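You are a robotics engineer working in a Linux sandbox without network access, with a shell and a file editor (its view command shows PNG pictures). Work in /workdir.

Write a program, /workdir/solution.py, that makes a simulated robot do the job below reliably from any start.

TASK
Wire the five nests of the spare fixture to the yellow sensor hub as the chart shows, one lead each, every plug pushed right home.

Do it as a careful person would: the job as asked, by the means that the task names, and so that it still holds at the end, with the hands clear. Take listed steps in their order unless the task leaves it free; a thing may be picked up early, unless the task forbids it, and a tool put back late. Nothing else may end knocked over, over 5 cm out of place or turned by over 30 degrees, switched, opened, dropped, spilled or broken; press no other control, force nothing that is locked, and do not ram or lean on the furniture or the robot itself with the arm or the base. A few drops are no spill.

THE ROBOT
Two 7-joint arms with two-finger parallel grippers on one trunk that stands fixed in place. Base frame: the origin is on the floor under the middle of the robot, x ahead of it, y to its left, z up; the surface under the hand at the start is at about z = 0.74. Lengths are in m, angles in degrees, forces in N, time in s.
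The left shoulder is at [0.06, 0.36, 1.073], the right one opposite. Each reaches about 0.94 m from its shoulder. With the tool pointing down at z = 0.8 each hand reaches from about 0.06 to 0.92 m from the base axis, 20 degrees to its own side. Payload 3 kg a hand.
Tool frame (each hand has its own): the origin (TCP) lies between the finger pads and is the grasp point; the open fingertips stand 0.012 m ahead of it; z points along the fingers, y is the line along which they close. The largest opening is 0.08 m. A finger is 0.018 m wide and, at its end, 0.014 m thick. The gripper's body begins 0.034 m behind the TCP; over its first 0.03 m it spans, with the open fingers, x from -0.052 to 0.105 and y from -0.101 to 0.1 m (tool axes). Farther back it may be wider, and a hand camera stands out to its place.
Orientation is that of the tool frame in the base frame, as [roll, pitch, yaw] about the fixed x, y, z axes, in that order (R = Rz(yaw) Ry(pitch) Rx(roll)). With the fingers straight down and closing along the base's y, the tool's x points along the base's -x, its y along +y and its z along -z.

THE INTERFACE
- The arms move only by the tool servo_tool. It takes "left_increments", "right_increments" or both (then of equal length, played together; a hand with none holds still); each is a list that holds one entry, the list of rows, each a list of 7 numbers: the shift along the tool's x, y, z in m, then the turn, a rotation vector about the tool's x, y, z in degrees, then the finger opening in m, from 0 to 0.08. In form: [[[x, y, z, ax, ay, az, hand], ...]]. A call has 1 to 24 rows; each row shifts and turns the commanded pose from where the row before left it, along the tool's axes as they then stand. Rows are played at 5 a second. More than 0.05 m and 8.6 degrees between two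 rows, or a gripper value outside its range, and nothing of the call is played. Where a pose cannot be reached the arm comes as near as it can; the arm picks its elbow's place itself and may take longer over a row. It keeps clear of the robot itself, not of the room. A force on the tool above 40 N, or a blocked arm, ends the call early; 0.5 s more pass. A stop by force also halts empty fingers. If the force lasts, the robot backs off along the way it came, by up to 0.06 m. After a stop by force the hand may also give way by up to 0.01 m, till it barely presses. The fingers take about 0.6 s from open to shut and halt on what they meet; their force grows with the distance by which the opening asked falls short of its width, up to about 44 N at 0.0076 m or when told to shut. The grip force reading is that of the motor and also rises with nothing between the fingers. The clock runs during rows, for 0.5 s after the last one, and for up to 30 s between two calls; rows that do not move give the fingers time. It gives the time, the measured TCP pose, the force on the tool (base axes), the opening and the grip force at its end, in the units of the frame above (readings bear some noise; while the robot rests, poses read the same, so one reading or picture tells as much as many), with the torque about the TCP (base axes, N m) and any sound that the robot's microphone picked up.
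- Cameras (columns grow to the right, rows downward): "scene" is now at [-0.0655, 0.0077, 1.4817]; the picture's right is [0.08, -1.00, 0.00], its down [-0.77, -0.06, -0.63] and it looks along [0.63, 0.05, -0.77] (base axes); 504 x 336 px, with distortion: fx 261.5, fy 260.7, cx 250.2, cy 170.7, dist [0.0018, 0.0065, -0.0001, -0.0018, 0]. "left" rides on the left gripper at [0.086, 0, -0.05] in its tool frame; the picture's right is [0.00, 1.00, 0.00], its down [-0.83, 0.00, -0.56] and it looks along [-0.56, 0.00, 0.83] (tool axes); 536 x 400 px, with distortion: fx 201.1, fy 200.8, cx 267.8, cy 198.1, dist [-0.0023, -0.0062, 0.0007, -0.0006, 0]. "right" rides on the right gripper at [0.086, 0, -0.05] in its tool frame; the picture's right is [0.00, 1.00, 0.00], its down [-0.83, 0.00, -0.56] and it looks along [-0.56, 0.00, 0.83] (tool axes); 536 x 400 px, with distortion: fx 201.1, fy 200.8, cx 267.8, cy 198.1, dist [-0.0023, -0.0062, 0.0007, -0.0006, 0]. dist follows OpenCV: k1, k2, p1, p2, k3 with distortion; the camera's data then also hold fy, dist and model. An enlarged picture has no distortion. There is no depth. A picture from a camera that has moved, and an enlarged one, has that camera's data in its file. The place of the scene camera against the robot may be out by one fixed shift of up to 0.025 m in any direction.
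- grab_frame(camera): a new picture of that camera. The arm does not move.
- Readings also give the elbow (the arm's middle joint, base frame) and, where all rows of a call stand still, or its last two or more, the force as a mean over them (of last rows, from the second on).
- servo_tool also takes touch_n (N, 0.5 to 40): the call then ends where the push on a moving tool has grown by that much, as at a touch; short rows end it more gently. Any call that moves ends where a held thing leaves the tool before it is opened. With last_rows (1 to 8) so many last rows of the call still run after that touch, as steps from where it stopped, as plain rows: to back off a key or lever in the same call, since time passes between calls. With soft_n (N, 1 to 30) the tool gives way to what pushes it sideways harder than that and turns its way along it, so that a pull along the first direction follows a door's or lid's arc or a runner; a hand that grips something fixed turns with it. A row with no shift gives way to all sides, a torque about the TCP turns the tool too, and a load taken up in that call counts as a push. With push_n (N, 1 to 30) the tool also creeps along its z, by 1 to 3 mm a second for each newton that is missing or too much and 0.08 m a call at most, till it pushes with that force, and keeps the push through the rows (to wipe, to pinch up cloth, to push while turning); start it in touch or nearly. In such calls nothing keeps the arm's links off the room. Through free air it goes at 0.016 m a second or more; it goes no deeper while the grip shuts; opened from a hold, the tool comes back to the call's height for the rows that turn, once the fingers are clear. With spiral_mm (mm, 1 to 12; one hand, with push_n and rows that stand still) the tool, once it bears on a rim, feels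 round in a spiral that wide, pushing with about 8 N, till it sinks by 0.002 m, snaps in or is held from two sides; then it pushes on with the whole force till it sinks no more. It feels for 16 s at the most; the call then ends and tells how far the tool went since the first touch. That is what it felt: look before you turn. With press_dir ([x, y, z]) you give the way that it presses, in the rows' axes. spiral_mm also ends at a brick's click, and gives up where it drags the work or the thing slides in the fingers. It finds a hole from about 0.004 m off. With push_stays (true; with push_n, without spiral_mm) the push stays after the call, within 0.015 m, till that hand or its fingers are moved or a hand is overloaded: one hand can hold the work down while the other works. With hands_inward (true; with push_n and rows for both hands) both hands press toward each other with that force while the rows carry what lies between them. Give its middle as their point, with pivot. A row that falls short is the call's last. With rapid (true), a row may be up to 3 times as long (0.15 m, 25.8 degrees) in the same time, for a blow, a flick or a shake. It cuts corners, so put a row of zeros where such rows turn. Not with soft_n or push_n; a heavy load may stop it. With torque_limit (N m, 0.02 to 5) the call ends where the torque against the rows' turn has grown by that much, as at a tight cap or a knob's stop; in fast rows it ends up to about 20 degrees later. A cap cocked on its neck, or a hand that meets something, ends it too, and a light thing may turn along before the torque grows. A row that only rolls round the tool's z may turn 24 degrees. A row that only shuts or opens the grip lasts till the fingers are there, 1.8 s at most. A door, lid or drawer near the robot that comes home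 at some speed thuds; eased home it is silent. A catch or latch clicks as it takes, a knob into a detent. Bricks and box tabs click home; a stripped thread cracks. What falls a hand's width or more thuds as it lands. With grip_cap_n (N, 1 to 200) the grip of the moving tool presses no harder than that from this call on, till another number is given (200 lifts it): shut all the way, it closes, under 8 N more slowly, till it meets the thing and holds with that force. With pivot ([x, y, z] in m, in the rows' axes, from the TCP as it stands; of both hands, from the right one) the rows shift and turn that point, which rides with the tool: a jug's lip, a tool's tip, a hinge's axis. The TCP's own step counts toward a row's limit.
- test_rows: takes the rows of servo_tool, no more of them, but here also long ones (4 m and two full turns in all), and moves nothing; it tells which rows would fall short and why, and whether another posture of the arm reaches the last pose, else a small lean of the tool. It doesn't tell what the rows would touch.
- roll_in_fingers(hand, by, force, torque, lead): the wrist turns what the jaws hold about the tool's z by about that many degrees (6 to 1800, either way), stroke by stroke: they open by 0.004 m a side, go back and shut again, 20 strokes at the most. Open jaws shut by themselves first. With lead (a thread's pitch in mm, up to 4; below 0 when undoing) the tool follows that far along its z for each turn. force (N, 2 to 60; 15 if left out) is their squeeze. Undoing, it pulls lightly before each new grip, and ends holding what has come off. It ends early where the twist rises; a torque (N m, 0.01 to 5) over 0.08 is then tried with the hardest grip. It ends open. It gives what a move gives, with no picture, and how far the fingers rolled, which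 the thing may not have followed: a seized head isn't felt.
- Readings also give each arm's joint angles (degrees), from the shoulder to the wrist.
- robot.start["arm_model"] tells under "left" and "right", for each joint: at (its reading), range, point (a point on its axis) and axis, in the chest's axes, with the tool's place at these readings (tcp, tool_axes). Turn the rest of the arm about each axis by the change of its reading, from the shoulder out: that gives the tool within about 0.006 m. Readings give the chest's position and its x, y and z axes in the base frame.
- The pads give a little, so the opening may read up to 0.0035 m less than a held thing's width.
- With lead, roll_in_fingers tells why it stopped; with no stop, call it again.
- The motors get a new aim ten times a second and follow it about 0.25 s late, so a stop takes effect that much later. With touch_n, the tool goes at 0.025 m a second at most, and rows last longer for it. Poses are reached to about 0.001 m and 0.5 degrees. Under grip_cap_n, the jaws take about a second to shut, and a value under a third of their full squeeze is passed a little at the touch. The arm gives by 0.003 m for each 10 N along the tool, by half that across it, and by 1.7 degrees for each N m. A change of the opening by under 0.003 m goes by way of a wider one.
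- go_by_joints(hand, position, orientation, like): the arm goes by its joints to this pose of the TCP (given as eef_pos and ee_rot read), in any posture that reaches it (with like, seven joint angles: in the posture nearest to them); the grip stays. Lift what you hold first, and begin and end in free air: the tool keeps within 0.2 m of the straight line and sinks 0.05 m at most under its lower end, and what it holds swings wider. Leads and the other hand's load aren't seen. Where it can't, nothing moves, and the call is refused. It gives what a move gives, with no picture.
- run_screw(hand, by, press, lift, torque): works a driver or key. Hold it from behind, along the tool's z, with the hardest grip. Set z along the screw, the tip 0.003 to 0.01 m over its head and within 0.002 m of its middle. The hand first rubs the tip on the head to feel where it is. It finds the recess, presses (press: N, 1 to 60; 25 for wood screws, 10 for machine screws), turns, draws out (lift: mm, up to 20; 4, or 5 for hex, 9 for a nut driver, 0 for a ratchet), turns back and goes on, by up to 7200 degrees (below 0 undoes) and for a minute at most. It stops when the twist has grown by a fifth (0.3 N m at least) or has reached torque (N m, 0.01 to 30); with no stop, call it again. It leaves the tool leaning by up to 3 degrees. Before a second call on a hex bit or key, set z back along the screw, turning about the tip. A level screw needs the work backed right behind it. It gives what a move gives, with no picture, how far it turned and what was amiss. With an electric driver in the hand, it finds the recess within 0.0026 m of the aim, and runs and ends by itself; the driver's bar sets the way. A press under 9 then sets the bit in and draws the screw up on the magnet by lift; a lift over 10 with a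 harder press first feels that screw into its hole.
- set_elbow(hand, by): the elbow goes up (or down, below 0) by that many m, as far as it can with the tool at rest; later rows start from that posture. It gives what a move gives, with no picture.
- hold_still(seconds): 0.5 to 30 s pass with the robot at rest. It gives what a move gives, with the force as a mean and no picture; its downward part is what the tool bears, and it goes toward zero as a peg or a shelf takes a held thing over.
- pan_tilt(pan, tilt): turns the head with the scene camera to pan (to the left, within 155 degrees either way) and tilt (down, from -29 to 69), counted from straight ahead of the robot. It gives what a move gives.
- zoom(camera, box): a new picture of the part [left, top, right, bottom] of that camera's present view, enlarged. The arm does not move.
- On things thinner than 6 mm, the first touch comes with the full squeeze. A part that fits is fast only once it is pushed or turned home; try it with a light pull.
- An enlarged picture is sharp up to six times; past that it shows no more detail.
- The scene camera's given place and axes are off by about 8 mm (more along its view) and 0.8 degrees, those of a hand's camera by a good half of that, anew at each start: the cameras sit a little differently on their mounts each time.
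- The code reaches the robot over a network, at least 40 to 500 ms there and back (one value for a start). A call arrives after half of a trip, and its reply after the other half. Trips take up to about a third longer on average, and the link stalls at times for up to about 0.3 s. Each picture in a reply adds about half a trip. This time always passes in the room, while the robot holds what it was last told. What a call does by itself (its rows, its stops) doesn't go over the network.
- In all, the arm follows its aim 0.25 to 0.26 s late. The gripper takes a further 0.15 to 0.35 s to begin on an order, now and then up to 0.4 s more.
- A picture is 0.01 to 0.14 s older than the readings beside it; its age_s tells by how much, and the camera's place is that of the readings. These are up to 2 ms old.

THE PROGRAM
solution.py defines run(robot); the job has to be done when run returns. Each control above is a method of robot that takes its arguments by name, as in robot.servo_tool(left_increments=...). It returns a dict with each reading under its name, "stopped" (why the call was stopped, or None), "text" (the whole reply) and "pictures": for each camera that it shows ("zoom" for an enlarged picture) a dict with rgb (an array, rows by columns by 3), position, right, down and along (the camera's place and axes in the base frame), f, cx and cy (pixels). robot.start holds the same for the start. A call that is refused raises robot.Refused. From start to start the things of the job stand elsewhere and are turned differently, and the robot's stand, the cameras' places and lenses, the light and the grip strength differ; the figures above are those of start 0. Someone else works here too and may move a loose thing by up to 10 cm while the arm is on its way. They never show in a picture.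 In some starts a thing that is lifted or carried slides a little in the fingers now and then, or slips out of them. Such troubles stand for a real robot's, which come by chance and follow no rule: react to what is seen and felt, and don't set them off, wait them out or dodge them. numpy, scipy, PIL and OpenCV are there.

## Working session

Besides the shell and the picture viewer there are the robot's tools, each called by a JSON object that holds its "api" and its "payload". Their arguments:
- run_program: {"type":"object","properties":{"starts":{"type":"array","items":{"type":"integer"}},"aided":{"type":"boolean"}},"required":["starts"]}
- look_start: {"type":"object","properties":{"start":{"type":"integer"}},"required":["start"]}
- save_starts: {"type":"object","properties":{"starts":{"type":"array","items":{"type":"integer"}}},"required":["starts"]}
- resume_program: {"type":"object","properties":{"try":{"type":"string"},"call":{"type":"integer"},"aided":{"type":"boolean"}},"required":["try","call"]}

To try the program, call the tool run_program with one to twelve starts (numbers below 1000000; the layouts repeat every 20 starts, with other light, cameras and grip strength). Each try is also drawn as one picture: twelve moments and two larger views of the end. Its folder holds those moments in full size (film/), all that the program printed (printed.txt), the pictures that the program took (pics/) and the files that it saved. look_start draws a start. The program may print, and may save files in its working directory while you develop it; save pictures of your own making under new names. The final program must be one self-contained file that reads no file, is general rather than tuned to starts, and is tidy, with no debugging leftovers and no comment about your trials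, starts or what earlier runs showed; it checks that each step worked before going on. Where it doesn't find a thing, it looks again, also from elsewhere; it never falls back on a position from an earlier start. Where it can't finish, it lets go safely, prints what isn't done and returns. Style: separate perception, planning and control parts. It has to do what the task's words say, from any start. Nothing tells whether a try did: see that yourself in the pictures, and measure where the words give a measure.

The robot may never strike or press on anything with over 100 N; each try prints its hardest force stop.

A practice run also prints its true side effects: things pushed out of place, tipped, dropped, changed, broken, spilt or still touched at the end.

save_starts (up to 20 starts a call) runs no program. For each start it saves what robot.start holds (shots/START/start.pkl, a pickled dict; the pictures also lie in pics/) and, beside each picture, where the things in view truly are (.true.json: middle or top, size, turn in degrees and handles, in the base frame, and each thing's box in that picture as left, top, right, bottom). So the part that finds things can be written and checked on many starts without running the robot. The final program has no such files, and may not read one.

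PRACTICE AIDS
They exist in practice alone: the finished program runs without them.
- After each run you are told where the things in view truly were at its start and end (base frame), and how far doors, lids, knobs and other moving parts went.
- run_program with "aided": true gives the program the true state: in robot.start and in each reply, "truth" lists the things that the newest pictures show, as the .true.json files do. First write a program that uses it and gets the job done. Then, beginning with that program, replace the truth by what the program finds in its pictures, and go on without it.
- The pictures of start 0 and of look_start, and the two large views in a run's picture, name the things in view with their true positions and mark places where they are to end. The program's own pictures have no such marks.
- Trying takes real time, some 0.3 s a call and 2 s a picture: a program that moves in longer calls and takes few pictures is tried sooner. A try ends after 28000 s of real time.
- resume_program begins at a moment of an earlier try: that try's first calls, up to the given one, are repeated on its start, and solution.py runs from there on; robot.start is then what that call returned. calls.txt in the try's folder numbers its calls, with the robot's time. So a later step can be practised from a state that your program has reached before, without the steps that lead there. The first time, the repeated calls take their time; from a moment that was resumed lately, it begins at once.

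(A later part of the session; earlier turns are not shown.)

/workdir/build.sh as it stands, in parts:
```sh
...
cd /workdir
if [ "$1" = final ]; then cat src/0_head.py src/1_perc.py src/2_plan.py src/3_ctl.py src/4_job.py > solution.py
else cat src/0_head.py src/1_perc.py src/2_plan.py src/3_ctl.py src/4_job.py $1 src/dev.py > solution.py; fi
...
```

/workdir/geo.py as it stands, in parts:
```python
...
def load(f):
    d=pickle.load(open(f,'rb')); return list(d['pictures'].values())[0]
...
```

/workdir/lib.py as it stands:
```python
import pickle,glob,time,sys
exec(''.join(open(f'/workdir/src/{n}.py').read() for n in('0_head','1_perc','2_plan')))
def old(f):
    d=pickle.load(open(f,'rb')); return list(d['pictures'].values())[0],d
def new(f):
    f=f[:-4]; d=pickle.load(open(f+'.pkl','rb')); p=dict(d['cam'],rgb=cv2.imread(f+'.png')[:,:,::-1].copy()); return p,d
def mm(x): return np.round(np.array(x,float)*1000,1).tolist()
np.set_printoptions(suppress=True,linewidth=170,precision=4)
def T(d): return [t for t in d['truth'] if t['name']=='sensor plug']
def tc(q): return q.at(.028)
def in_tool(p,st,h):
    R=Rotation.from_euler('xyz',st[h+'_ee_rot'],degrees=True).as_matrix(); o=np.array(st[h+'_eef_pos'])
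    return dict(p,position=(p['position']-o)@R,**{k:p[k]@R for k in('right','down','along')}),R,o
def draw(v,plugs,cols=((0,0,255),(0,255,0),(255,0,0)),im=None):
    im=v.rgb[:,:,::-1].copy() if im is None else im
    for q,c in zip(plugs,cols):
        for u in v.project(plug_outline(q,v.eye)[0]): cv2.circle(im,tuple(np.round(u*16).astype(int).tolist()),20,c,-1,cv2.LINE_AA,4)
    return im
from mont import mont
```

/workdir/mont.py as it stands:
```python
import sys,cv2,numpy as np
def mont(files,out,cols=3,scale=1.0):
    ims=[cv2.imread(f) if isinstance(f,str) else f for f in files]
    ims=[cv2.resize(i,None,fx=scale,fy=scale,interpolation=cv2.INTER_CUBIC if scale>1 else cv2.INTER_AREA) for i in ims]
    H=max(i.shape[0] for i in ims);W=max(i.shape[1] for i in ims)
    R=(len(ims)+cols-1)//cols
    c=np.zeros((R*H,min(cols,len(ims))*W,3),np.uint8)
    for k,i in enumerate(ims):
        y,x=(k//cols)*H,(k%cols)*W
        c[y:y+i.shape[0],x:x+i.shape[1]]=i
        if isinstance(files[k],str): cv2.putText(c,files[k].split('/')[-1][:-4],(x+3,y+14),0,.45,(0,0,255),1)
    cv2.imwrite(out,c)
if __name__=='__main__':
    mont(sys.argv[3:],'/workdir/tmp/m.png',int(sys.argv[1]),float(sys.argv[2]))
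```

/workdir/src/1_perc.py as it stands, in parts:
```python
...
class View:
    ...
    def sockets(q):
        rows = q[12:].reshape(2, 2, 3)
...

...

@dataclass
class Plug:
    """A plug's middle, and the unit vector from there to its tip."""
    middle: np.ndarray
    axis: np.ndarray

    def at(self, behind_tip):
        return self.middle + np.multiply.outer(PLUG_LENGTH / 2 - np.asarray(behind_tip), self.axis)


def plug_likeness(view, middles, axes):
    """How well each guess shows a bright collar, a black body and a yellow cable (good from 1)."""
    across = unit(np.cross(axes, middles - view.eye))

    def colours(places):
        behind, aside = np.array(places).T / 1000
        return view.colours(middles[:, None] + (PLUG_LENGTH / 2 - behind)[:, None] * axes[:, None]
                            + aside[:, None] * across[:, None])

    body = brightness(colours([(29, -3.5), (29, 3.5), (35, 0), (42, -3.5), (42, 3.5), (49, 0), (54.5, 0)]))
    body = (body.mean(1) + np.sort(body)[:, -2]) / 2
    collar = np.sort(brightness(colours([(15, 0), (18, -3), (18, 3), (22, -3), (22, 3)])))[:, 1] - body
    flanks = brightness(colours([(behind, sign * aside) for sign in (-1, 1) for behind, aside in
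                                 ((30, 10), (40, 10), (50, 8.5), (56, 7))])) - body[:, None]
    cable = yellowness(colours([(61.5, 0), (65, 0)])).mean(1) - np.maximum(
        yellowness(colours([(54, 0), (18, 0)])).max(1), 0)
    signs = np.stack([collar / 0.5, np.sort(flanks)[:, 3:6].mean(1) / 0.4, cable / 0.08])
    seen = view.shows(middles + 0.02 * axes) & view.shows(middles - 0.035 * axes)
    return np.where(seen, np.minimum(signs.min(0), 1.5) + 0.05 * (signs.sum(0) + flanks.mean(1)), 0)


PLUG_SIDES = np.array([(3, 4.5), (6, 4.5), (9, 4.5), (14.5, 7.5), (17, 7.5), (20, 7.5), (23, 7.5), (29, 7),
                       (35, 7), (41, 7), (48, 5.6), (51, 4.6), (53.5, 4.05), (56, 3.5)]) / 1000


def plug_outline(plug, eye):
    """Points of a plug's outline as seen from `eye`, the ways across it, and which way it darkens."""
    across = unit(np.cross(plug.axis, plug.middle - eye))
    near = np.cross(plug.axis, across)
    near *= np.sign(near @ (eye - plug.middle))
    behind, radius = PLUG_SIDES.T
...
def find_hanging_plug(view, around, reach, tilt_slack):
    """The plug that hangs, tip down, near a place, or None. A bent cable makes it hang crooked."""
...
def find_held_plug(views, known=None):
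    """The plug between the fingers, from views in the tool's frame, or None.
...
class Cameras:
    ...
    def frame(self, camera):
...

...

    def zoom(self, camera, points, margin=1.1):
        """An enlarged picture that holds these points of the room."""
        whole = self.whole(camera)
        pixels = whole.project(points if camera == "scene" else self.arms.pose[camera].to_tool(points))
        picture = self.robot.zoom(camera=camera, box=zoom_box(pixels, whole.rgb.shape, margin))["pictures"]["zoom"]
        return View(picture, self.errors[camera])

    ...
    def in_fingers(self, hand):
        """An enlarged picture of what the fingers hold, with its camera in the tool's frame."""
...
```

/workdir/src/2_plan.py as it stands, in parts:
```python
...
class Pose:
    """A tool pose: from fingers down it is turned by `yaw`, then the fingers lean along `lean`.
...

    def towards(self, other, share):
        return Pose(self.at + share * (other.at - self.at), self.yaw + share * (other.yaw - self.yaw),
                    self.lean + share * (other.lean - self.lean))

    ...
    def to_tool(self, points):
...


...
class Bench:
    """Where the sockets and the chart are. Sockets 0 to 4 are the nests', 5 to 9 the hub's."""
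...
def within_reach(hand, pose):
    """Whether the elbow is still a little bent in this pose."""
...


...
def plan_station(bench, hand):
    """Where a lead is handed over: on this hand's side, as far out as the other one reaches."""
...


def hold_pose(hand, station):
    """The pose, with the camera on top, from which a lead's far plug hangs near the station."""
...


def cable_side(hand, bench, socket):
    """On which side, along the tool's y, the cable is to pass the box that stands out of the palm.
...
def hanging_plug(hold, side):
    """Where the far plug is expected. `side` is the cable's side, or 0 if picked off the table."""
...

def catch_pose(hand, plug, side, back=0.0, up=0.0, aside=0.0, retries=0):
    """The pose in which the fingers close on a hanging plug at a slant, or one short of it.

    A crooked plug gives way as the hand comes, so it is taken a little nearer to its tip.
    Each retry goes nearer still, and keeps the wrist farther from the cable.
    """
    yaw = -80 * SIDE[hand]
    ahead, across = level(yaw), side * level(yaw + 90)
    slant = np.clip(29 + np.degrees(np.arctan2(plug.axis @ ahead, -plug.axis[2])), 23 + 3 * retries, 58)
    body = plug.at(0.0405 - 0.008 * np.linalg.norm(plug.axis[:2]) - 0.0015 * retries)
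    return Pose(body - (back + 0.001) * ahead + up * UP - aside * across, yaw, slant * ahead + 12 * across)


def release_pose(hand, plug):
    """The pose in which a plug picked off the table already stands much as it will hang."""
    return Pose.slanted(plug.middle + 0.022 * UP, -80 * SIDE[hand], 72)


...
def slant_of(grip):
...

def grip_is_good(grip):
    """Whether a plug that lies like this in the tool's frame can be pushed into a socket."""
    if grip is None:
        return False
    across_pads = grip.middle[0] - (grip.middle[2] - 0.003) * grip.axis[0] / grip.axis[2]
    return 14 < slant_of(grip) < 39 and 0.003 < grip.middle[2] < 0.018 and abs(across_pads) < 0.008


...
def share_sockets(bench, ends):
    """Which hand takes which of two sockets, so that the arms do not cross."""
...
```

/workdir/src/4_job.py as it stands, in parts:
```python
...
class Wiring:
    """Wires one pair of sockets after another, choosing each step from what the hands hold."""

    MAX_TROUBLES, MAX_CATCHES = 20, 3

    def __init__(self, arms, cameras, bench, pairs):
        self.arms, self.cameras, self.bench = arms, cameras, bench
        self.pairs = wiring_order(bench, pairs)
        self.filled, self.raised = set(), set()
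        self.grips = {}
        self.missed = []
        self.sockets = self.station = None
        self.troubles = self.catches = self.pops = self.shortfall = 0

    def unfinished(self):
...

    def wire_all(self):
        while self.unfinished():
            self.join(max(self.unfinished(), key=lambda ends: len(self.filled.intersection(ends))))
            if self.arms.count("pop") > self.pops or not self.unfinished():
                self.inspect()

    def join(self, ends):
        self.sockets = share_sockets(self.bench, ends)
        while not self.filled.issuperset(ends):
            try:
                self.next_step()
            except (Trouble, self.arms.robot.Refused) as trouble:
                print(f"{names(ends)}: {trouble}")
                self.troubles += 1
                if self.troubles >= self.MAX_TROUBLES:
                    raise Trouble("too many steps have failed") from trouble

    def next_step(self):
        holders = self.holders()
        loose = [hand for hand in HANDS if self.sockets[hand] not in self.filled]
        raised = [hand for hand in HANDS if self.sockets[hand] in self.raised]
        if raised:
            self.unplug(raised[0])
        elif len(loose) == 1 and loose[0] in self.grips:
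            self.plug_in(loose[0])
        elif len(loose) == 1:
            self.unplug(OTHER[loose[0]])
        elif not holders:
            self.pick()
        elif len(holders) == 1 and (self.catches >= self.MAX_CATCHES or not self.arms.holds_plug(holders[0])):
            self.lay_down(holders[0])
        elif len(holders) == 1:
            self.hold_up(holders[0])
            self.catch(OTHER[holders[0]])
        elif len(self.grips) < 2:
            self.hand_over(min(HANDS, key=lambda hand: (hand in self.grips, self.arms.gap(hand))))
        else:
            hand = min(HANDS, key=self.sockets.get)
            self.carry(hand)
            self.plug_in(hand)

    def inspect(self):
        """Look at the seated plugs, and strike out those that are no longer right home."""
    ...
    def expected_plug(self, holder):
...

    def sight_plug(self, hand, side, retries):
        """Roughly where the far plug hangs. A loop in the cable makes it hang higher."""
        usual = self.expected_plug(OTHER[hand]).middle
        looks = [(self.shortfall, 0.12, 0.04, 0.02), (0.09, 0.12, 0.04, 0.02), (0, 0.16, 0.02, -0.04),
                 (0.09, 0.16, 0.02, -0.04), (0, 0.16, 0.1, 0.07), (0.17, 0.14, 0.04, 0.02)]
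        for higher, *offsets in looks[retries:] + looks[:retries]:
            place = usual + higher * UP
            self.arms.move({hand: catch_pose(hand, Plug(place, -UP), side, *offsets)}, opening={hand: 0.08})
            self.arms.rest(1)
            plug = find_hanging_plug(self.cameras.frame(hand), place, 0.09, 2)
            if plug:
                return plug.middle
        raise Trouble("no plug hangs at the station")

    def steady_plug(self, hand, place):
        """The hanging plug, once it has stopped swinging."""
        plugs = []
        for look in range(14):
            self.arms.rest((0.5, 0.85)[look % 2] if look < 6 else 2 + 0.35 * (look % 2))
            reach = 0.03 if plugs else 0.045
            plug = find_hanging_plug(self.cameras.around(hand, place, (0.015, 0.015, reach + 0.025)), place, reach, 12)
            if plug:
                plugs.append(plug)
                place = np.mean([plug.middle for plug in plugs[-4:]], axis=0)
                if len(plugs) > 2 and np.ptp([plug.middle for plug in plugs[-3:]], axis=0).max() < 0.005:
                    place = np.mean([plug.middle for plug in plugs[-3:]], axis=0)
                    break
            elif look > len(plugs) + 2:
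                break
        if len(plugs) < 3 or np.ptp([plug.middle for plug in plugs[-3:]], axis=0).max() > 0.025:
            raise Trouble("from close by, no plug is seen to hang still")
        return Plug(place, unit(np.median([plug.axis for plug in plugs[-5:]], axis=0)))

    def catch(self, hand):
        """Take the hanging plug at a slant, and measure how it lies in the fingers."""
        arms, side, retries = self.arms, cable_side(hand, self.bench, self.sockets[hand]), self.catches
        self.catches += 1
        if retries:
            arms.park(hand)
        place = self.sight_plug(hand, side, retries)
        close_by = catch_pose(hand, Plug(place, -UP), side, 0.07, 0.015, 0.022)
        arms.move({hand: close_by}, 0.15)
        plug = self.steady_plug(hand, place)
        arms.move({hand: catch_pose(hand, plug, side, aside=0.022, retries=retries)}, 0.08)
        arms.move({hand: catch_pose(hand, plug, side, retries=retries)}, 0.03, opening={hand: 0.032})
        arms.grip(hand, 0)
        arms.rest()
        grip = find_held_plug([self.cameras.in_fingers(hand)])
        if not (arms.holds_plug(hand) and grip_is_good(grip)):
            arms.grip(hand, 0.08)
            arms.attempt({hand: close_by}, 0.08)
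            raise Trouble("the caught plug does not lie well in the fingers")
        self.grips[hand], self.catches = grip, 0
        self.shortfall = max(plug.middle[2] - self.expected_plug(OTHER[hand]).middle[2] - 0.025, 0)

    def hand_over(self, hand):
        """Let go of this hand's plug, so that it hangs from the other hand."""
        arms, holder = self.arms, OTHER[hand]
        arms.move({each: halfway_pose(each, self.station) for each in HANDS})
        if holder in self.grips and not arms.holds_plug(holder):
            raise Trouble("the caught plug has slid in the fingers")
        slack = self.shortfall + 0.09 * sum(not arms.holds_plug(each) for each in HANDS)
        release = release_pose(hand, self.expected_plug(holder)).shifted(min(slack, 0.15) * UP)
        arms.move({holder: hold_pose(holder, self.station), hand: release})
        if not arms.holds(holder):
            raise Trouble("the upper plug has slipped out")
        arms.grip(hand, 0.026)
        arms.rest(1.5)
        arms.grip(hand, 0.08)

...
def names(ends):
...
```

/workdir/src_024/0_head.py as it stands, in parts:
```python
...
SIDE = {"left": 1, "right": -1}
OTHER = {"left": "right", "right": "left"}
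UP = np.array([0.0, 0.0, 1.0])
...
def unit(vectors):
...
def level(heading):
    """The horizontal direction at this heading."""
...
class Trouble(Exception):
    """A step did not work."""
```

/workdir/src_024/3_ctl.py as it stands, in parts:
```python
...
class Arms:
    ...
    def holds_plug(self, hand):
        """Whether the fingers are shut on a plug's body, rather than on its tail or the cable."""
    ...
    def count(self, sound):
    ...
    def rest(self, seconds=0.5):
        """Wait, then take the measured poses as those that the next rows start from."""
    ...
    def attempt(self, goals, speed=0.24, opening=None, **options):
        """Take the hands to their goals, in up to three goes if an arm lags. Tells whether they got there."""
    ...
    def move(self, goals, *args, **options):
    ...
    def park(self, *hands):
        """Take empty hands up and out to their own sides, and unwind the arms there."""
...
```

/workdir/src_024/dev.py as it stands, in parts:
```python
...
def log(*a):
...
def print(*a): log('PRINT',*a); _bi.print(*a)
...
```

```bash
cd /workdir && cat > t21.py <<'EOF'
from lib import *
rows=[]
for lg in sorted(glob.glob('runs/02[0-9]_*/log.txt')):
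    run=lg[:-8]
    for l in open(lg):
        if l.startswith(' HANG') and 'exp[' in l:
            n=l.split()[1]; f=glob.glob(f'{run}/p/{n}_*pkl')[0]; d=pickle.load(open(f,'rb')); h=f[:-4].split('_')[-1]
            q=np.array(eval(l[11:].split(' err')[0].split(' ax')[0]))/1000
            e=np.linalg.norm(eval(l.split('err')[1].split(' ax')[0])) if 'err' in l else 999
            st=d['state']; R=Rotation.from_euler('xyz',st[h+'_ee_rot'],degrees=True).as_matrix(); o=np.array(st[h+'_eef_pos'])
            eye=np.array(d['cam']['position']); pads=o+np.array([[0,.047,0],[0,-.047,0]])@R.T
            a=np.degrees(np.arccos((unit(pads-eye)@unit(q-eye)).max()))
            rows.append((round(a,1),round(e),run[5:],n))
print(len(rows)); rows.sort()
print([r for r in rows if r[0]<11]); print([r for r in rows if r[0]>=11 and r[1]>35])
EOF
python3 t21.py; grep -h -A1 "hold_up/glide" runs/025_start8[5-7]/log.txt | grep -B0 "hold_up/glide" | awk 'NR%3==0' | cut -c1-150 | head -12
```

```text
663
[(np.float64(3.9), 69, '025_start94', '0252'), (np.float64(4.0), 72, '025_start94', '0266'), (np.float64(5.7), 92, '025_start94', '0616'), (np.float64(5.7), 94, '025_start94', '0635'), (np.float64(5.8), 103, '025_start94', '0649'), (np.float64(6.7), 85, '020_start31', '0501'), (np.float64(7.2), 3, '023_start62', '0511'), (np.float64(7.7), 225, '025_start96', '0611')]
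[(np.float64(17.4), 39, '023_start62', '1039'), (np.float64(17.6), 46, '023_start62', '1049'), (np.float64(20.0), 75, '025_start94', '1126'), (np.float64(22.9), 56, '020_start37', '0870'), (np.float64(24.0), 72, '024_start82', '0755'), (np.float64(25.9), 37, '020_start24', '0566'), (np.float64(28.0), 49, '020_start37', '0789'), (np.float64(28.5), 36, '020_start37', '0644'), (np.float64(31.8), 76, '020_start28', '0833'), (np.float64(33.0), 164, '023_start70', '0203'), (np.float64(33.2), 158, '023_start70', '0251'), (np.float64(33.3), 156, '023_start70', '0234'), (np.float64(36.1), 55, '024_start98', '0085'), (np.float64(39.0), 156, '025_start94', '1267')]
--
--
#416 t889.2 hold_up/glide  L21 [605,195,1438] F[0,0,-1] g13.9 J[85,-42,-52,114,-8,26,-205]
--
#56 t130.7 hold_up/glide  L13 [553,303,1361] F[1,0,-1] g13.3 J[42,-35,-30,120,1,50,-172]
#187 t411.1 hold_up/glide  L18 [508,270,1440] F[0,0,-1] g13.8 J[66,-57,-39,127,-7,34,-206]
--
#558 t1237.8 hold_up/glide  L21 [508,270,1440] F[0,0,0] g13.6 J[67,-57,-39,127,-9,34,-204]
--
#293 t629.0 hold_up/glide  R22 [605,-197,1441] F[0,1,1] g13.7 J[84,-42,-52,114,-7,26,-206]
--
```

```bash
cd /workdir && cp -r src src_025 && python3 - <<'EOF'
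import re
p=open('src/2_plan.py').read()
old=p[p.index('def catch_pose('):p.index('def release_pose(')]
new='''@dataclass
class Approach:
    """How a hand comes up to a hanging plug: turned by `turn` from the usual way, with the cable on `side`."""
    hand: str
    side: int
    turn: float = 0.0

    @property
    def yaw(self):
        return (self.turn - 80) * SIDE[self.hand]

    def ways(self):
        """The level directions ahead of the hand, and to the cable's side."""
        return level(self.yaw), self.side * level(self.yaw + 90)

    def ease(self, plug):
        """A crooked plug is taken best where its tip points away from the hand, or to the cable's side."""
        ahead, across = self.ways()
        return plug.axis @ (ahead + 0.6 * across)

    def pose(self, plug, back=0.0, up=0.0, aside=0.0, deeper=0.0):
        """The pose in which the fingers close on the plug at a slant, or one short of it.

        A crooked plug gives way as the hand comes, so it is taken a little nearer to its tip.
        """
        ahead, across = self.ways()
        slant = np.clip(29 + np.degrees(np.arctan2(plug.axis @ ahead, -plug.axis[2])), 23, 58)
        body = plug.at(0.0405 - 0.008 * np.linalg.norm(plug.axis[:2]) - deeper)
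        return Pose(body - (back + 0.001) * ahead + up * UP - aside * across, self.yaw, slant * ahead + 12 * across)

    def close_by(self, place):
        return self.pose(Plug(place, -UP), 0.07, 0.015, 0.022)


def plan_approach(usual, plug, retries):
    """The usual approach if the plug hangs well for it; else, and for each retry, one from another side."""
    turned = [Approach(usual.hand, usual.side, turn) for turn in (70, -70, 35, -35)]
    options = [usual] + [way for way in turned if within_reach(way.hand, way.close_by(plug.middle))
                         and within_reach(way.hand, way.pose(plug, aside=0.022))]
    easy = [way for way in options if way.ease(plug) > -0.12] or [max(options, key=lambda way: way.ease(plug))]
    return easy[retries % len(easy)]


'''
p=p.replace(old,new)
p=p.replace('''    def towards(self, other, share):''','''    def turned(self, by):
        return Pose(self.at, self.yaw + by, Rotation.from_euler("z", by, degrees=True).apply(self.lean))

    def towards(self, other, share):''')
p=p.replace('''def grip_is_good(grip):''','''def grip_is_good(grip, most_slant=39):''').replace("14 < slant_of(grip) < 39 and","14 < slant_of(grip) < most_slant and")
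open('src/2_plan.py','w').write(p)

p=open('src/1_perc.py').read()
p=p.replace('''    def zoom(self, camera, points, margin=1.1):''','''    def finger_hides(self, hand, place):
        """Whether an open finger, which looks much like a plug's body, is in line with this place."""
        eye = self.mounts[hand]["position"]
        fingers = unit([[0, 0.047, 0], [0, -0.047, 0]] - eye)
        return (fingers @ unit(self.arms.pose[hand].to_tool(place) - eye)).max() > np.cos(np.radians(9))

    def zoom(self, camera, points, margin=1.1):''')
open('src/1_perc.py','w').write(p)

p=open('src/4_job.py').read()
old=p[p.index('    def sight_plug('):p.index('    def steady_plug(')]
new='''    def sight_plug(self, approach, retries):
        """Roughly where the far plug hangs. A loop in the cable makes it hang higher."""
        hand, usual = approach.hand, self.expected_plug(OTHER[approach.hand]).middle
        looks = [(self.shortfall, 0.12, 0.04, 0.02), (0.09, 0.12, 0.04, 0.02), (0, 0.16, 0.02, -0.04),
                 (0.09, 0.16, 0.02, -0.04), (0, 0.16, 0.1, 0.07), (0.17, 0.14, 0.04, 0.02)]
        for higher, *offsets in looks[retries:] + looks[:retries]:
            place = usual + higher * UP
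            self.arms.move({hand: approach.pose(Plug(place, -UP), *offsets)}, opening={hand: 0.08})
            self.arms.rest(1)
            plug = find_hanging_plug(self.cameras.frame(hand), place, 0.09, 2)
            if plug and not self.cameras.finger_hides(hand, plug.middle):
                return plug.middle
        raise Trouble("no plug hangs at the station")

'''
p=p.replace(old,new)
p=p.replace('''    def steady_plug(self, hand, place):
        """The hanging plug, once it has stopped swinging."""
        plugs = []
''','''    def steady_plug(self, approach, place):
        """The hanging plug as seen from close by, once it has stopped swinging."""
        hand, plugs = approach.hand, []
        self.arms.move({hand: approach.close_by(place)}, 0.15)
''')
old=p[p.index('    def catch('):p.index('    def hand_over(')]
new='''    def catch(self, hand):
        """Take the hanging plug at a slant, and measure how it lies in the fingers."""
        arms, usual = self.arms, Approach(hand, cable_side(hand, self.bench, self.sockets[hand]))
        retries, self.catches = self.catches, self.catches + 1
        if retries:
            arms.park(hand)
        plug = self.steady_plug(usual, self.sight_plug(usual, retries))
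        approach = plan_approach(usual, plug, retries)
        if approach.turn:
            plug = self.steady_plug(approach, plug.middle)
        arms.move({hand: approach.pose(plug, aside=0.022, deeper=0.001 * retries)}, 0.08)
        arms.move({hand: approach.pose(plug, deeper=0.001 * retries)}, 0.03, opening={hand: 0.032})
        arms.grip(hand, 0)
        arms.rest()
        grip = find_held_plug([self.cameras.in_fingers(hand)])
        if not (arms.holds_plug(hand) and grip_is_good(grip, 36)):
            arms.grip(hand, 0.08)
            for way in (approach, usual):
                arms.attempt({hand: way.close_by(plug.middle)}, 0.08)
            raise Trouble("the caught plug does not lie well in the fingers")
        self.grips[hand], self.catches = grip, 0
        self.shortfall = max(plug.middle[2] - self.expected_plug(OTHER[hand]).middle[2] - 0.025, 0)
        if approach.turn:
            arms.move({hand: arms.pose[hand].turned(usual.yaw - approach.yaw)})

'''
p=p.replace(old,new)
p=p.replace("MAX_TROUBLES, MAX_CATCHES = 20, 3","MAX_JOINS, MAX_TROUBLES, MAX_CATCHES = 12, 18, 4")
p=p.replace("self.troubles = self.catches = self.pops","self.catches = self.pops")
old=p[p.index('    def wire_all('):p.index('    def next_step(')]
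new='''    def wire_all(self):
        for _ in range(self.MAX_JOINS):
            self.join(max(self.unfinished(), key=lambda ends: len(self.filled.intersection(ends))))
            if self.arms.count("pop") > self.pops or not self.unfinished():
                self.inspect()
            if not self.unfinished():
                return
        raise Trouble("plugs keep coming out")

    def join(self, ends):
        self.sockets, troubles = share_sockets(self.bench, ends), 0
        while not self.filled.issuperset(ends):
            try:
                self.next_step()
            except (Trouble, self.arms.robot.Refused) as trouble:
                print(f"{names(ends)}: {trouble}")
                troubles += 1
                if troubles >= self.MAX_TROUBLES:
                    raise Trouble("too many steps have failed") from trouble

'''
p=p.replace(old,new)
open('src/4_job.py','w').write(p)
EOF
cat > src/x4.py <<'EOF'

_plan_approach=plan_approach; _k=[0]
def plan_approach(usual,plug,retries):
    _k[0]+=1
    a=_plan_approach(usual,plug,retries+(1,1,2,2,1,3,2,4,1,1,2,2)[_k[0]%12])
    log(' TURN',usual.hand,'near' if plug.middle[1]*SIDE[usual.hand]>0 else 'far','side',usual.side*SIDE[usual.hand],a.turn,round(usual.ease(plug),2),round(a.ease(plug),2))
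    return a
Wiring.MAX_JOINS=2
EOF
./build.sh src/x4.py && python3 - <<'EOF'
import os; os.chdir('/workdir')
from lib import *
for hx in (.433,.483,.533,.583):
  b=Bench(np.array([[hx+.085,.186-.093*i,.774] for i in range(5)]+[[hx,.108-.054*i,.774] for i in range(5)]),None)
  st=plan_station(b,'left')
  for catcher,hold,side in(('right','left',0),('left','right',1),('left','right',-1)):
    pl=hanging_plug(hold_pose(hold,st),side)
    print(hx,catcher,side,mm(pl.middle),[[plan_approach(Approach(catcher,s),pl,r).turn for r in range(5)] for s in(1,-1)])
EOF
```

```text
0.433 right 0 [500.9, 280.0, 974.4] [[0.0, 70, 35, -35, 0.0], [0.0, 70, -70, 35, -35]]
0.433 left 1 [469.7, 248.1, 1055.5] [[0.0, 70, -70, 35, -35], [0.0, 70, -70, 35, -35]]
0.433 left -1 [432.9, 279.0, 1055.5] [[0.0, 70, -70, 35, -35], [0.0, 70, -70, 35, -35]]
0.483 right 0 [550.9, 245.2, 974.4] [[0.0, 70, 35, 0.0, 70], [0.0, 70, -70, 35, -35]]
0.483 left 1 [519.7, 213.3, 1055.5] [[0.0, 70, -70, 35, -35], [0.0, 70, -70, 35, -35]]
0.483 left -1 [482.9, 244.2, 1055.5] [[0.0, 70, -70, 35, -35], [0.0, 70, -70, 35, -35]]
0.533 right 0 [597.9, 206.8, 974.4] [[0.0, 70, 35, 0.0, 70], [0.0, 70, -70, 35, -35]]
0.533 left 1 [566.7, 174.9, 1055.5] [[0.0, 70, -70, 35, -35], [0.0, 70, -70, 35, -35]]
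0.533 left -1 [529.9, 205.8, 1055.5] [[0.0, 70, -70, 35, -35], [0.0, 70, -70, 35, -35]]
0.583 right 0 [597.9, 206.8, 974.4] [[0.0, 70, 35, 0.0, 70], [0.0, 70, -70, 35, -35]]
0.583 left 1 [566.7, 174.9, 1055.5] [[0.0, 70, -70, 35, -35], [0.0, 70, -70, 35, -35]]
0.583 left -1 [529.9, 205.8, 1055.5] [[0.0, 70, -70, 35, -35], [0.0, 70, -70, 35, -35]]
```

{"api": "run_program", "payload": {"starts": [114,115,116,117,118,119], "aided": true}}

```text
start 114: the program ran to its end; ended at 858 s after 395 calls; force stops 0; side effects: none; picture: runs/026_start114/film.png
truly, at the start (base frame, m): sensor lead middle [0.562, 0.363, 0.743]; sensor plug middle [0.722, 0.358, 0.747], turned -97.0 degrees; sensor plug middle [0.658, 0.33, 0.747], turned -97.0 degrees; sensor lead middle [0.464, 0.301, 0.743]; sensor plug middle [0.623, 0.286, 0.747], turned -101.0 degrees; sensor plug middle [0.557, 0.262, 0.747], turned -101.0 degrees; sensor lead middle [0.548, 0.232, 0.743]; sensor plug middle [0.706, 0.255, 0.747], turned -90.0 degrees; sensor plug middle [0.647, 0.219, 0.747], turned -90.0 degrees; sensor lead middle [0.515, -0.335, 0.743]; sensor plug middle [0.675, -0.346, 0.747], turned -100.0 degrees; sensor plug middle [0.609, -0.372, 0.747], turned -100.0 degrees; sensor lead middle [0.51, -0.419, 0.743]; sensor plug middle [0.669, -0.436, 0.747], turned -101.0 degrees; sensor plug middle [0.603, -0.459, 0.747], turned -101.0 degrees; wiring chart middle [0.903, -0.197, 0.873], turned -73.0 degrees
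truly, at the end (base frame, m): sensor lead middle [0.562, 0.363, 0.743]; sensor plug middle [0.722, 0.358, 0.747], turned -97.0 degrees; sensor plug middle [0.658, 0.33, 0.747], turned -97.0 degrees; sensor lead middle [0.527, 0.048, 0.803]; sensor plug middle [0.483, 0.028, 0.79], turned -120.0 degrees; sensor plug middle [0.568, 0.004, 0.79], turned -123.0 degrees; sensor lead middle [0.548, 0.214, 0.743]; sensor plug middle [0.701, 0.256, 0.748], turned -86.0 degrees; sensor plug middle [0.647, 0.219, 0.747], turned -84.0 degrees; sensor lead middle [0.515, -0.335, 0.743]; sensor plug middle [0.675, -0.346, 0.747], turned -100.0 degrees; sensor plug middle [0.609, -0.372, 0.747], turned -100.0 degrees; sensor lead middle [0.516, -0.086, 0.886]; sensor plug middle [0.483, -0.188, 0.79], turned -55.0 degrees; sensor plug middle [0.568, -0.09, 0.79], turned -34.0 degrees
nest 3 to hub E: from close by, no plug is seen to hang still
nest 2 to hub A: a move ended early: stopped in row 11 (left hand): the held thing left the tool; the commanded pose is now the measured one
nest 2 to hub A: from close by, no plug is seen to hang still
Giving up, as plugs keep coming out. Not done: nest 4 to hub B, nest 1 to hub D, nest 5 to hub C.

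start 115: the program ran to its end; ended at 1114 s after 577 calls; force stops 0; side effects: none; picture: runs/026_start115/film.png
truly, at the start (base frame, m): sensor lead middle [0.404, 0.314, 0.743]; sensor plug middle [0.564, 0.321, 0.747], turned -93.0 degrees; sensor plug middle [0.502, 0.288, 0.747], turned -93.0 degrees; sensor lead middle [0.446, 0.268, 0.743]; sensor plug middle [0.607, 0.274, 0.747], turned -101.0 degrees; sensor plug middle [0.541, 0.25, 0.747], turned -101.0 degrees; sensor lead middle [0.542, 0.149, 0.743]; sensor plug middle [0.692, 0.203, 0.747], turned -73.0 degrees; sensor plug middle [0.645, 0.151, 0.747], turned -73.0 degrees; sensor lead middle [0.466, -0.45, 0.743]; sensor plug middle [0.619, -0.402, 0.747], turned -78.0 degrees; sensor plug middle [0.568, -0.45, 0.747], turned -78.0 degrees; sensor lead middle [0.451, -0.601, 0.743]; sensor plug middle [0.583, -0.512, 0.747], turned -61.0 degrees; sensor plug middle [0.548, -0.572, 0.747], turned -61.0 degrees; wiring chart middle [0.836, -0.045, 0.873], turned -93.0 degrees
truly, at the end (base frame, m): sensor lead middle [0.404, 0.314, 0.743]; sensor plug middle [0.564, 0.321, 0.747], turned -93.0 degrees; sensor plug middle [0.502, 0.288, 0.747], turned -93.0 degrees; sensor lead middle [0.446, 0.268, 0.743]; sensor plug middle [0.607, 0.274, 0.747], turned -101.0 degrees; sensor plug middle [0.541, 0.25, 0.747], turned -101.0 degrees; sensor lead middle [0.542, 0.149, 0.743]; sensor plug middle [0.692, 0.203, 0.747], turned -73.0 degrees; sensor plug middle [0.645, 0.151, 0.747], turned -73.0 degrees; sensor lead middle [0.474, -0.228, 0.809]; sensor plug middle [0.518, -0.14, 0.79], turned -36.0 degrees; sensor plug middle [0.433, -0.238, 0.79], turned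 -99.0 degrees; sensor lead middle [0.42, -0.036, 0.891]; sensor plug middle [0.517, -0.047, 0.791], turned -10.0 degrees; sensor plug middle [0.432, -0.022, 0.791], turned -170.0 degrees
nest 3 to hub E: from close by, no plug is seen to hang still
nest 3 to hub E: the plug does not go home
nest 3 to hub E: the caught plug does not lie well in the fingers
Giving up, as plugs keep coming out. Not done: nest 4 to hub B, nest 1 to hub D, nest 5 to hub C.

start 116: the program ran to its end; ended at 665 s after 306 calls; force stops 0; side effects: none; picture: runs/026_start116/film.png
truly, at the start (base frame, m): sensor lead middle [0.402, 0.323, 0.743]; sensor plug middle [0.559, 0.351, 0.747], turned -85.0 degrees; sensor plug middle [0.502, 0.31, 0.747], turned -85.0 degrees; sensor lead middle [0.459, 0.21, 0.743]; sensor plug middle [0.615, 0.243, 0.747], turned -83.0 degrees; sensor plug middle [0.56, 0.2, 0.747], turned -83.0 degrees; sensor lead middle [0.49, 0.152, 0.743]; sensor plug middle [0.65, 0.158, 0.747], turned -93.0 degrees; sensor plug middle [0.588, 0.125, 0.747], turned -93.0 degrees; sensor lead middle [0.428, -0.388, 0.748]; sensor plug middle [0.568, -0.386, 0.747], turned -115.0 degrees; sensor plug middle [0.498, -0.391, 0.747], turned -119.0 degrees; sensor lead middle [0.5, -0.452, 0.745]; sensor plug middle [0.659, -0.469, 0.747], turned -101.0 degrees; sensor plug middle [0.593, -0.492, 0.747], turned -102.0 degrees; wiring chart middle [0.84, -0.084, 0.873], turned -85.0 degrees
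truly, at the end (base frame, m): sensor lead middle [0.402, 0.323, 0.743]; sensor plug middle [0.559, 0.351, 0.747], turned -85.0 degrees; sensor plug middle [0.502, 0.31, 0.747], turned -85.0 degrees; sensor lead middle [0.527, -0.223, 0.846]; sensor plug middle [0.518, -0.14, 0.79], turned 145.0 degrees; sensor plug middle [0.434, -0.237, 0.791], turned 35.0 degrees; sensor lead middle [0.49, 0.152, 0.743]; sensor plug middle [0.65, 0.158, 0.747], turned -93.0 degrees; sensor plug middle [0.588, 0.125, 0.747], turned -93.0 degrees; sensor lead middle [0.517, -0.495, 0.747]; sensor plug middle [0.577, -0.383, 0.747], turned -66.0 degrees; sensor plug middle [0.54, -0.424, 0.748], turned -44.0 degrees; sensor lead middle [0.479, -0.017, 0.813]; sensor plug middle [0.433, -0.022, 0.79], turned 167.0 degrees; sensor plug middle [0.519, -0.047, 0.79], turned 142.0 degrees
Giving up, as plugs keep coming out. Not done: nest 4 to hub B, nest 1 to hub D, nest 5 to hub C.

start 117: the program ran to its end; ended at 1468 s after 633 calls; force stops 0; side effects: none; picture: runs/026_start117/film.png
truly, at the start (base frame, m): sensor lead middle [0.669, 0.425, 0.743]; sensor plug middle [0.823, 0.38, 0.747], turned -112.0 degrees; sensor plug middle [0.753, 0.369, 0.747], turned -112.0 degrees; sensor lead middle [0.61, 0.318, 0.743]; sensor plug middle [0.769, 0.305, 0.747], turned -100.0 degrees; sensor plug middle [0.704, 0.28, 0.747], turned -100.0 degrees; sensor lead middle [0.517, 0.089, 0.743]; sensor plug middle [0.637, 0.195, 0.747], turned -54.0 degrees; sensor plug middle [0.61, 0.13, 0.747], turned -54.0 degrees; sensor lead middle [0.585, -0.373, 0.745]; sensor plug middle [0.745, -0.331, 0.747], turned -79.0 degrees; sensor plug middle [0.679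, -0.389, 0.748], turned -82.0 degrees; sensor lead middle [0.643, -0.416, 0.743]; sensor plug middle [0.798, -0.391, 0.747], turned -86.0 degrees; sensor plug middle [0.745, -0.428, 0.747], turned -87.0 degrees
truly, at the end (base frame, m): sensor lead middle [0.669, 0.425, 0.743]; sensor plug middle [0.823, 0.38, 0.747], turned -112.0 degrees; sensor plug middle [0.753, 0.369, 0.747], turned -112.0 degrees; sensor lead middle [0.669, -0.54, 0.745]; sensor plug middle [0.716, -0.427, 0.747], turned -158.0 degrees; sensor plug middle [0.57, -0.505, 0.748], turned -38.0 degrees; sensor lead middle [0.611, -0.14, 0.826]; sensor plug middle [0.583, -0.188, 0.79], turned 12.0 degrees; sensor plug middle [0.669, -0.09, 0.791], turned -56.0 degrees; sensor lead middle [0.587, -0.37, 0.743]; sensor plug middle [0.745, -0.332, 0.748], turned -79.0 degrees; sensor plug middle [0.686, -0.387, 0.747], turned -86.0 degrees; sensor lead middle [0.613, 0.028, 0.913]; sensor plug middle [0.668, 0.003, 0.79], turned -34.0 degrees; sensor plug middle [0.582, 0.028, 0.79], turned 150.0 degrees
nest 3 to hub E: the caught plug does not lie well in the fingers
nest 3 to hub E: the caught plug does not lie well in the fingers
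nest 2 to hub A: the caught plug does not lie well in the fingers
nest 2 to hub A: a move ended early: stopped in row 15 (left hand): the held thing left the tool; the commanded pose is now the measured one
nest 2 to hub A: the caught plug does not lie well in the fingers
nest 2 to hub A: the caught plug does not lie well in the fingers
nest 2 to hub A: the caught plug does not lie well in the fingers
nest 2 to hub A: the caught plug does not lie well in the fingers
nest 2 to hub A: from close by, the plug is gone or has no room round it
Giving up, as plugs keep coming out. Not done: nest 4 to hub B, nest 1 to hub D, nest 5 to hub C.

start 118: the program ran to its end; ended at 1232 s after 708 calls; force stops 0; side effects: none; picture: runs/026_start118/film.png
truly, at the start (base frame, m): sensor lead middle [0.629, 0.427, 0.743]; sensor plug middle [0.788, 0.441, 0.747], turned -90.0 degrees; sensor plug middle [0.728, 0.406, 0.747], turned -90.0 degrees; sensor lead middle [0.411, 0.387, 0.743]; sensor plug middle [0.565, 0.344, 0.747], turned -111.0 degrees; sensor plug middle [0.497, 0.332, 0.748], turned -110.0 degrees; sensor lead middle [0.42, 0.347, 0.744]; sensor plug middle [0.557, 0.26, 0.747], turned -126.0 degrees; sensor plug middle [0.482, 0.27, 0.747], turned -128.0 degrees; sensor lead middle [0.445, -0.354, 0.743]; sensor plug middle [0.598, -0.307, 0.747], turned -78.0 degrees; sensor plug middle [0.546, -0.354, 0.747], turned -78.0 degrees; sensor lead middle [0.402, -0.429, 0.743]; sensor plug middle [0.562, -0.416, 0.747], turned -91.0 degrees; sensor plug middle [0.501, -0.451, 0.747], turned -91.0 degrees
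truly, at the end (base frame, m): sensor lead middle [0.629, 0.428, 0.743]; sensor plug middle [0.788, 0.441, 0.747], turned -90.0 degrees; sensor plug middle [0.728, 0.406, 0.748], turned -91.0 degrees; sensor lead middle [0.617, -0.564, 0.757]; sensor plug middle [0.784, -0.679, 0.747], turned 10.0 degrees; sensor plug middle [0.491, -0.479, 0.751], turned -134.0 degrees; sensor lead middle [0.516, -0.118, 0.803]; sensor plug middle [0.568, -0.04, 0.79], turned 34.0 degrees; sensor plug middle [0.484, -0.137, 0.79], turned 124.0 degrees; sensor lead middle [0.557, 0.116, 0.843]; sensor plug middle [0.483, 0.078, 0.79], turned 172.0 degrees; sensor plug middle [0.568, 0.053, 0.79], turned 78.0 degrees; sensor lead middle [0.403, -0.429, 0.743]; sensor plug middle [0.562, -0.416, 0.747], turned -91.0 degrees; sensor plug middle [0.501, -0.451, 0.747], turned -91.0 degrees
nest 3 to hub E: the caught plug does not lie well in the fingers
nest 3 to hub E: from close by, no plug is seen to hang still
nest 3 to hub E: from close by, no plug is seen to hang still
nest 3 to hub E: the caught plug does not lie well in the fingers
nest 3 to hub E: the caught plug does not lie well in the fingers
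nest 3 to hub E: a move ended early: stopped in row 15 (left hand): the held thing left the tool; the commanded pose is now the measured one
nest 2 to hub A: no plug hangs at the station
nest 2 to hub A: from close by, no plug is seen to hang still
nest 2 to hub A: the caught plug does not lie well in the fingers
nest 2 to hub A: the caught plug does not lie well in the fingers
nest 2 to hub A: the caught plug does not lie well in the fingers
nest 2 to hub A: the caught plug does not lie well in the fingers
Giving up, as plugs keep coming out. Not done: nest 4 to hub B, nest 1 to hub D, nest 5 to hub C.

start 119: the program ran to its end; ended at 769 s after 336 calls; force stops 0; side effects: none; picture: runs/026_start119/film.png
truly, at the start (base frame, m): sensor lead middle [0.518, 0.498, 0.745]; sensor plug middle [0.679, 0.508, 0.747], turned -91.0 degrees; sensor plug middle [0.615, 0.471, 0.747], turned -95.0 degrees; sensor lead middle [0.564, 0.443, 0.743]; sensor plug middle [0.717, 0.398, 0.747], turned -112.0 degrees; sensor plug middle [0.647, 0.386, 0.747], turned -112.0 degrees; sensor lead middle [0.581, 0.306, 0.743]; sensor plug middle [0.74, 0.295, 0.747], turned -99.0 degrees; sensor plug middle [0.675, 0.269, 0.747], turned -99.0 degrees; sensor lead middle [0.618, -0.233, 0.743]; sensor plug middle [0.776, -0.262, 0.747], turned -115.0 degrees; sensor plug middle [0.706, -0.269, 0.747], turned -115.0 degrees; sensor lead middle [0.668, -0.372, 0.743]; sensor plug middle [0.823, -0.336, 0.747], turned -82.0 degrees; sensor plug middle [0.769, -0.379, 0.747], turned -82.0 degrees
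truly, at the end (base frame, m): sensor lead middle [0.518, 0.495, 0.743]; sensor plug middle [0.679, 0.506, 0.748], turned -91.0 degrees; sensor plug middle [0.614, 0.468, 0.748], turned -90.0 degrees; sensor lead middle [0.593, -0.022, 0.914]; sensor plug middle [0.533, -0.088, 0.79], turned 34.0 degrees; sensor plug middle [0.618, 0.01, 0.79], turned 65.0 degrees; sensor lead middle [0.581, 0.306, 0.743]; sensor plug middle [0.74, 0.295, 0.747], turned -99.0 degrees; sensor plug middle [0.675, 0.269, 0.747], turned -99.0 degrees; sensor lead middle [0.618, -0.233, 0.743]; sensor plug middle [0.776, -0.262, 0.747], turned -115.0 degrees; sensor plug middle [0.706, -0.269, 0.747], turned -115.0 degrees; sensor lead middle [0.547, 0.088, 0.858]; sensor plug middle [0.618, 0.103, 0.79], turned -103.0 degrees; sensor plug middle [0.533, 0.128, 0.79], turned 150.0 degrees
nest 2 to hub A: the caught plug does not lie well in the fingers
Giving up, as plugs keep coming out. Not done: nest 4 to hub B, nest 1 to hub D, nest 5 to hub C.
```

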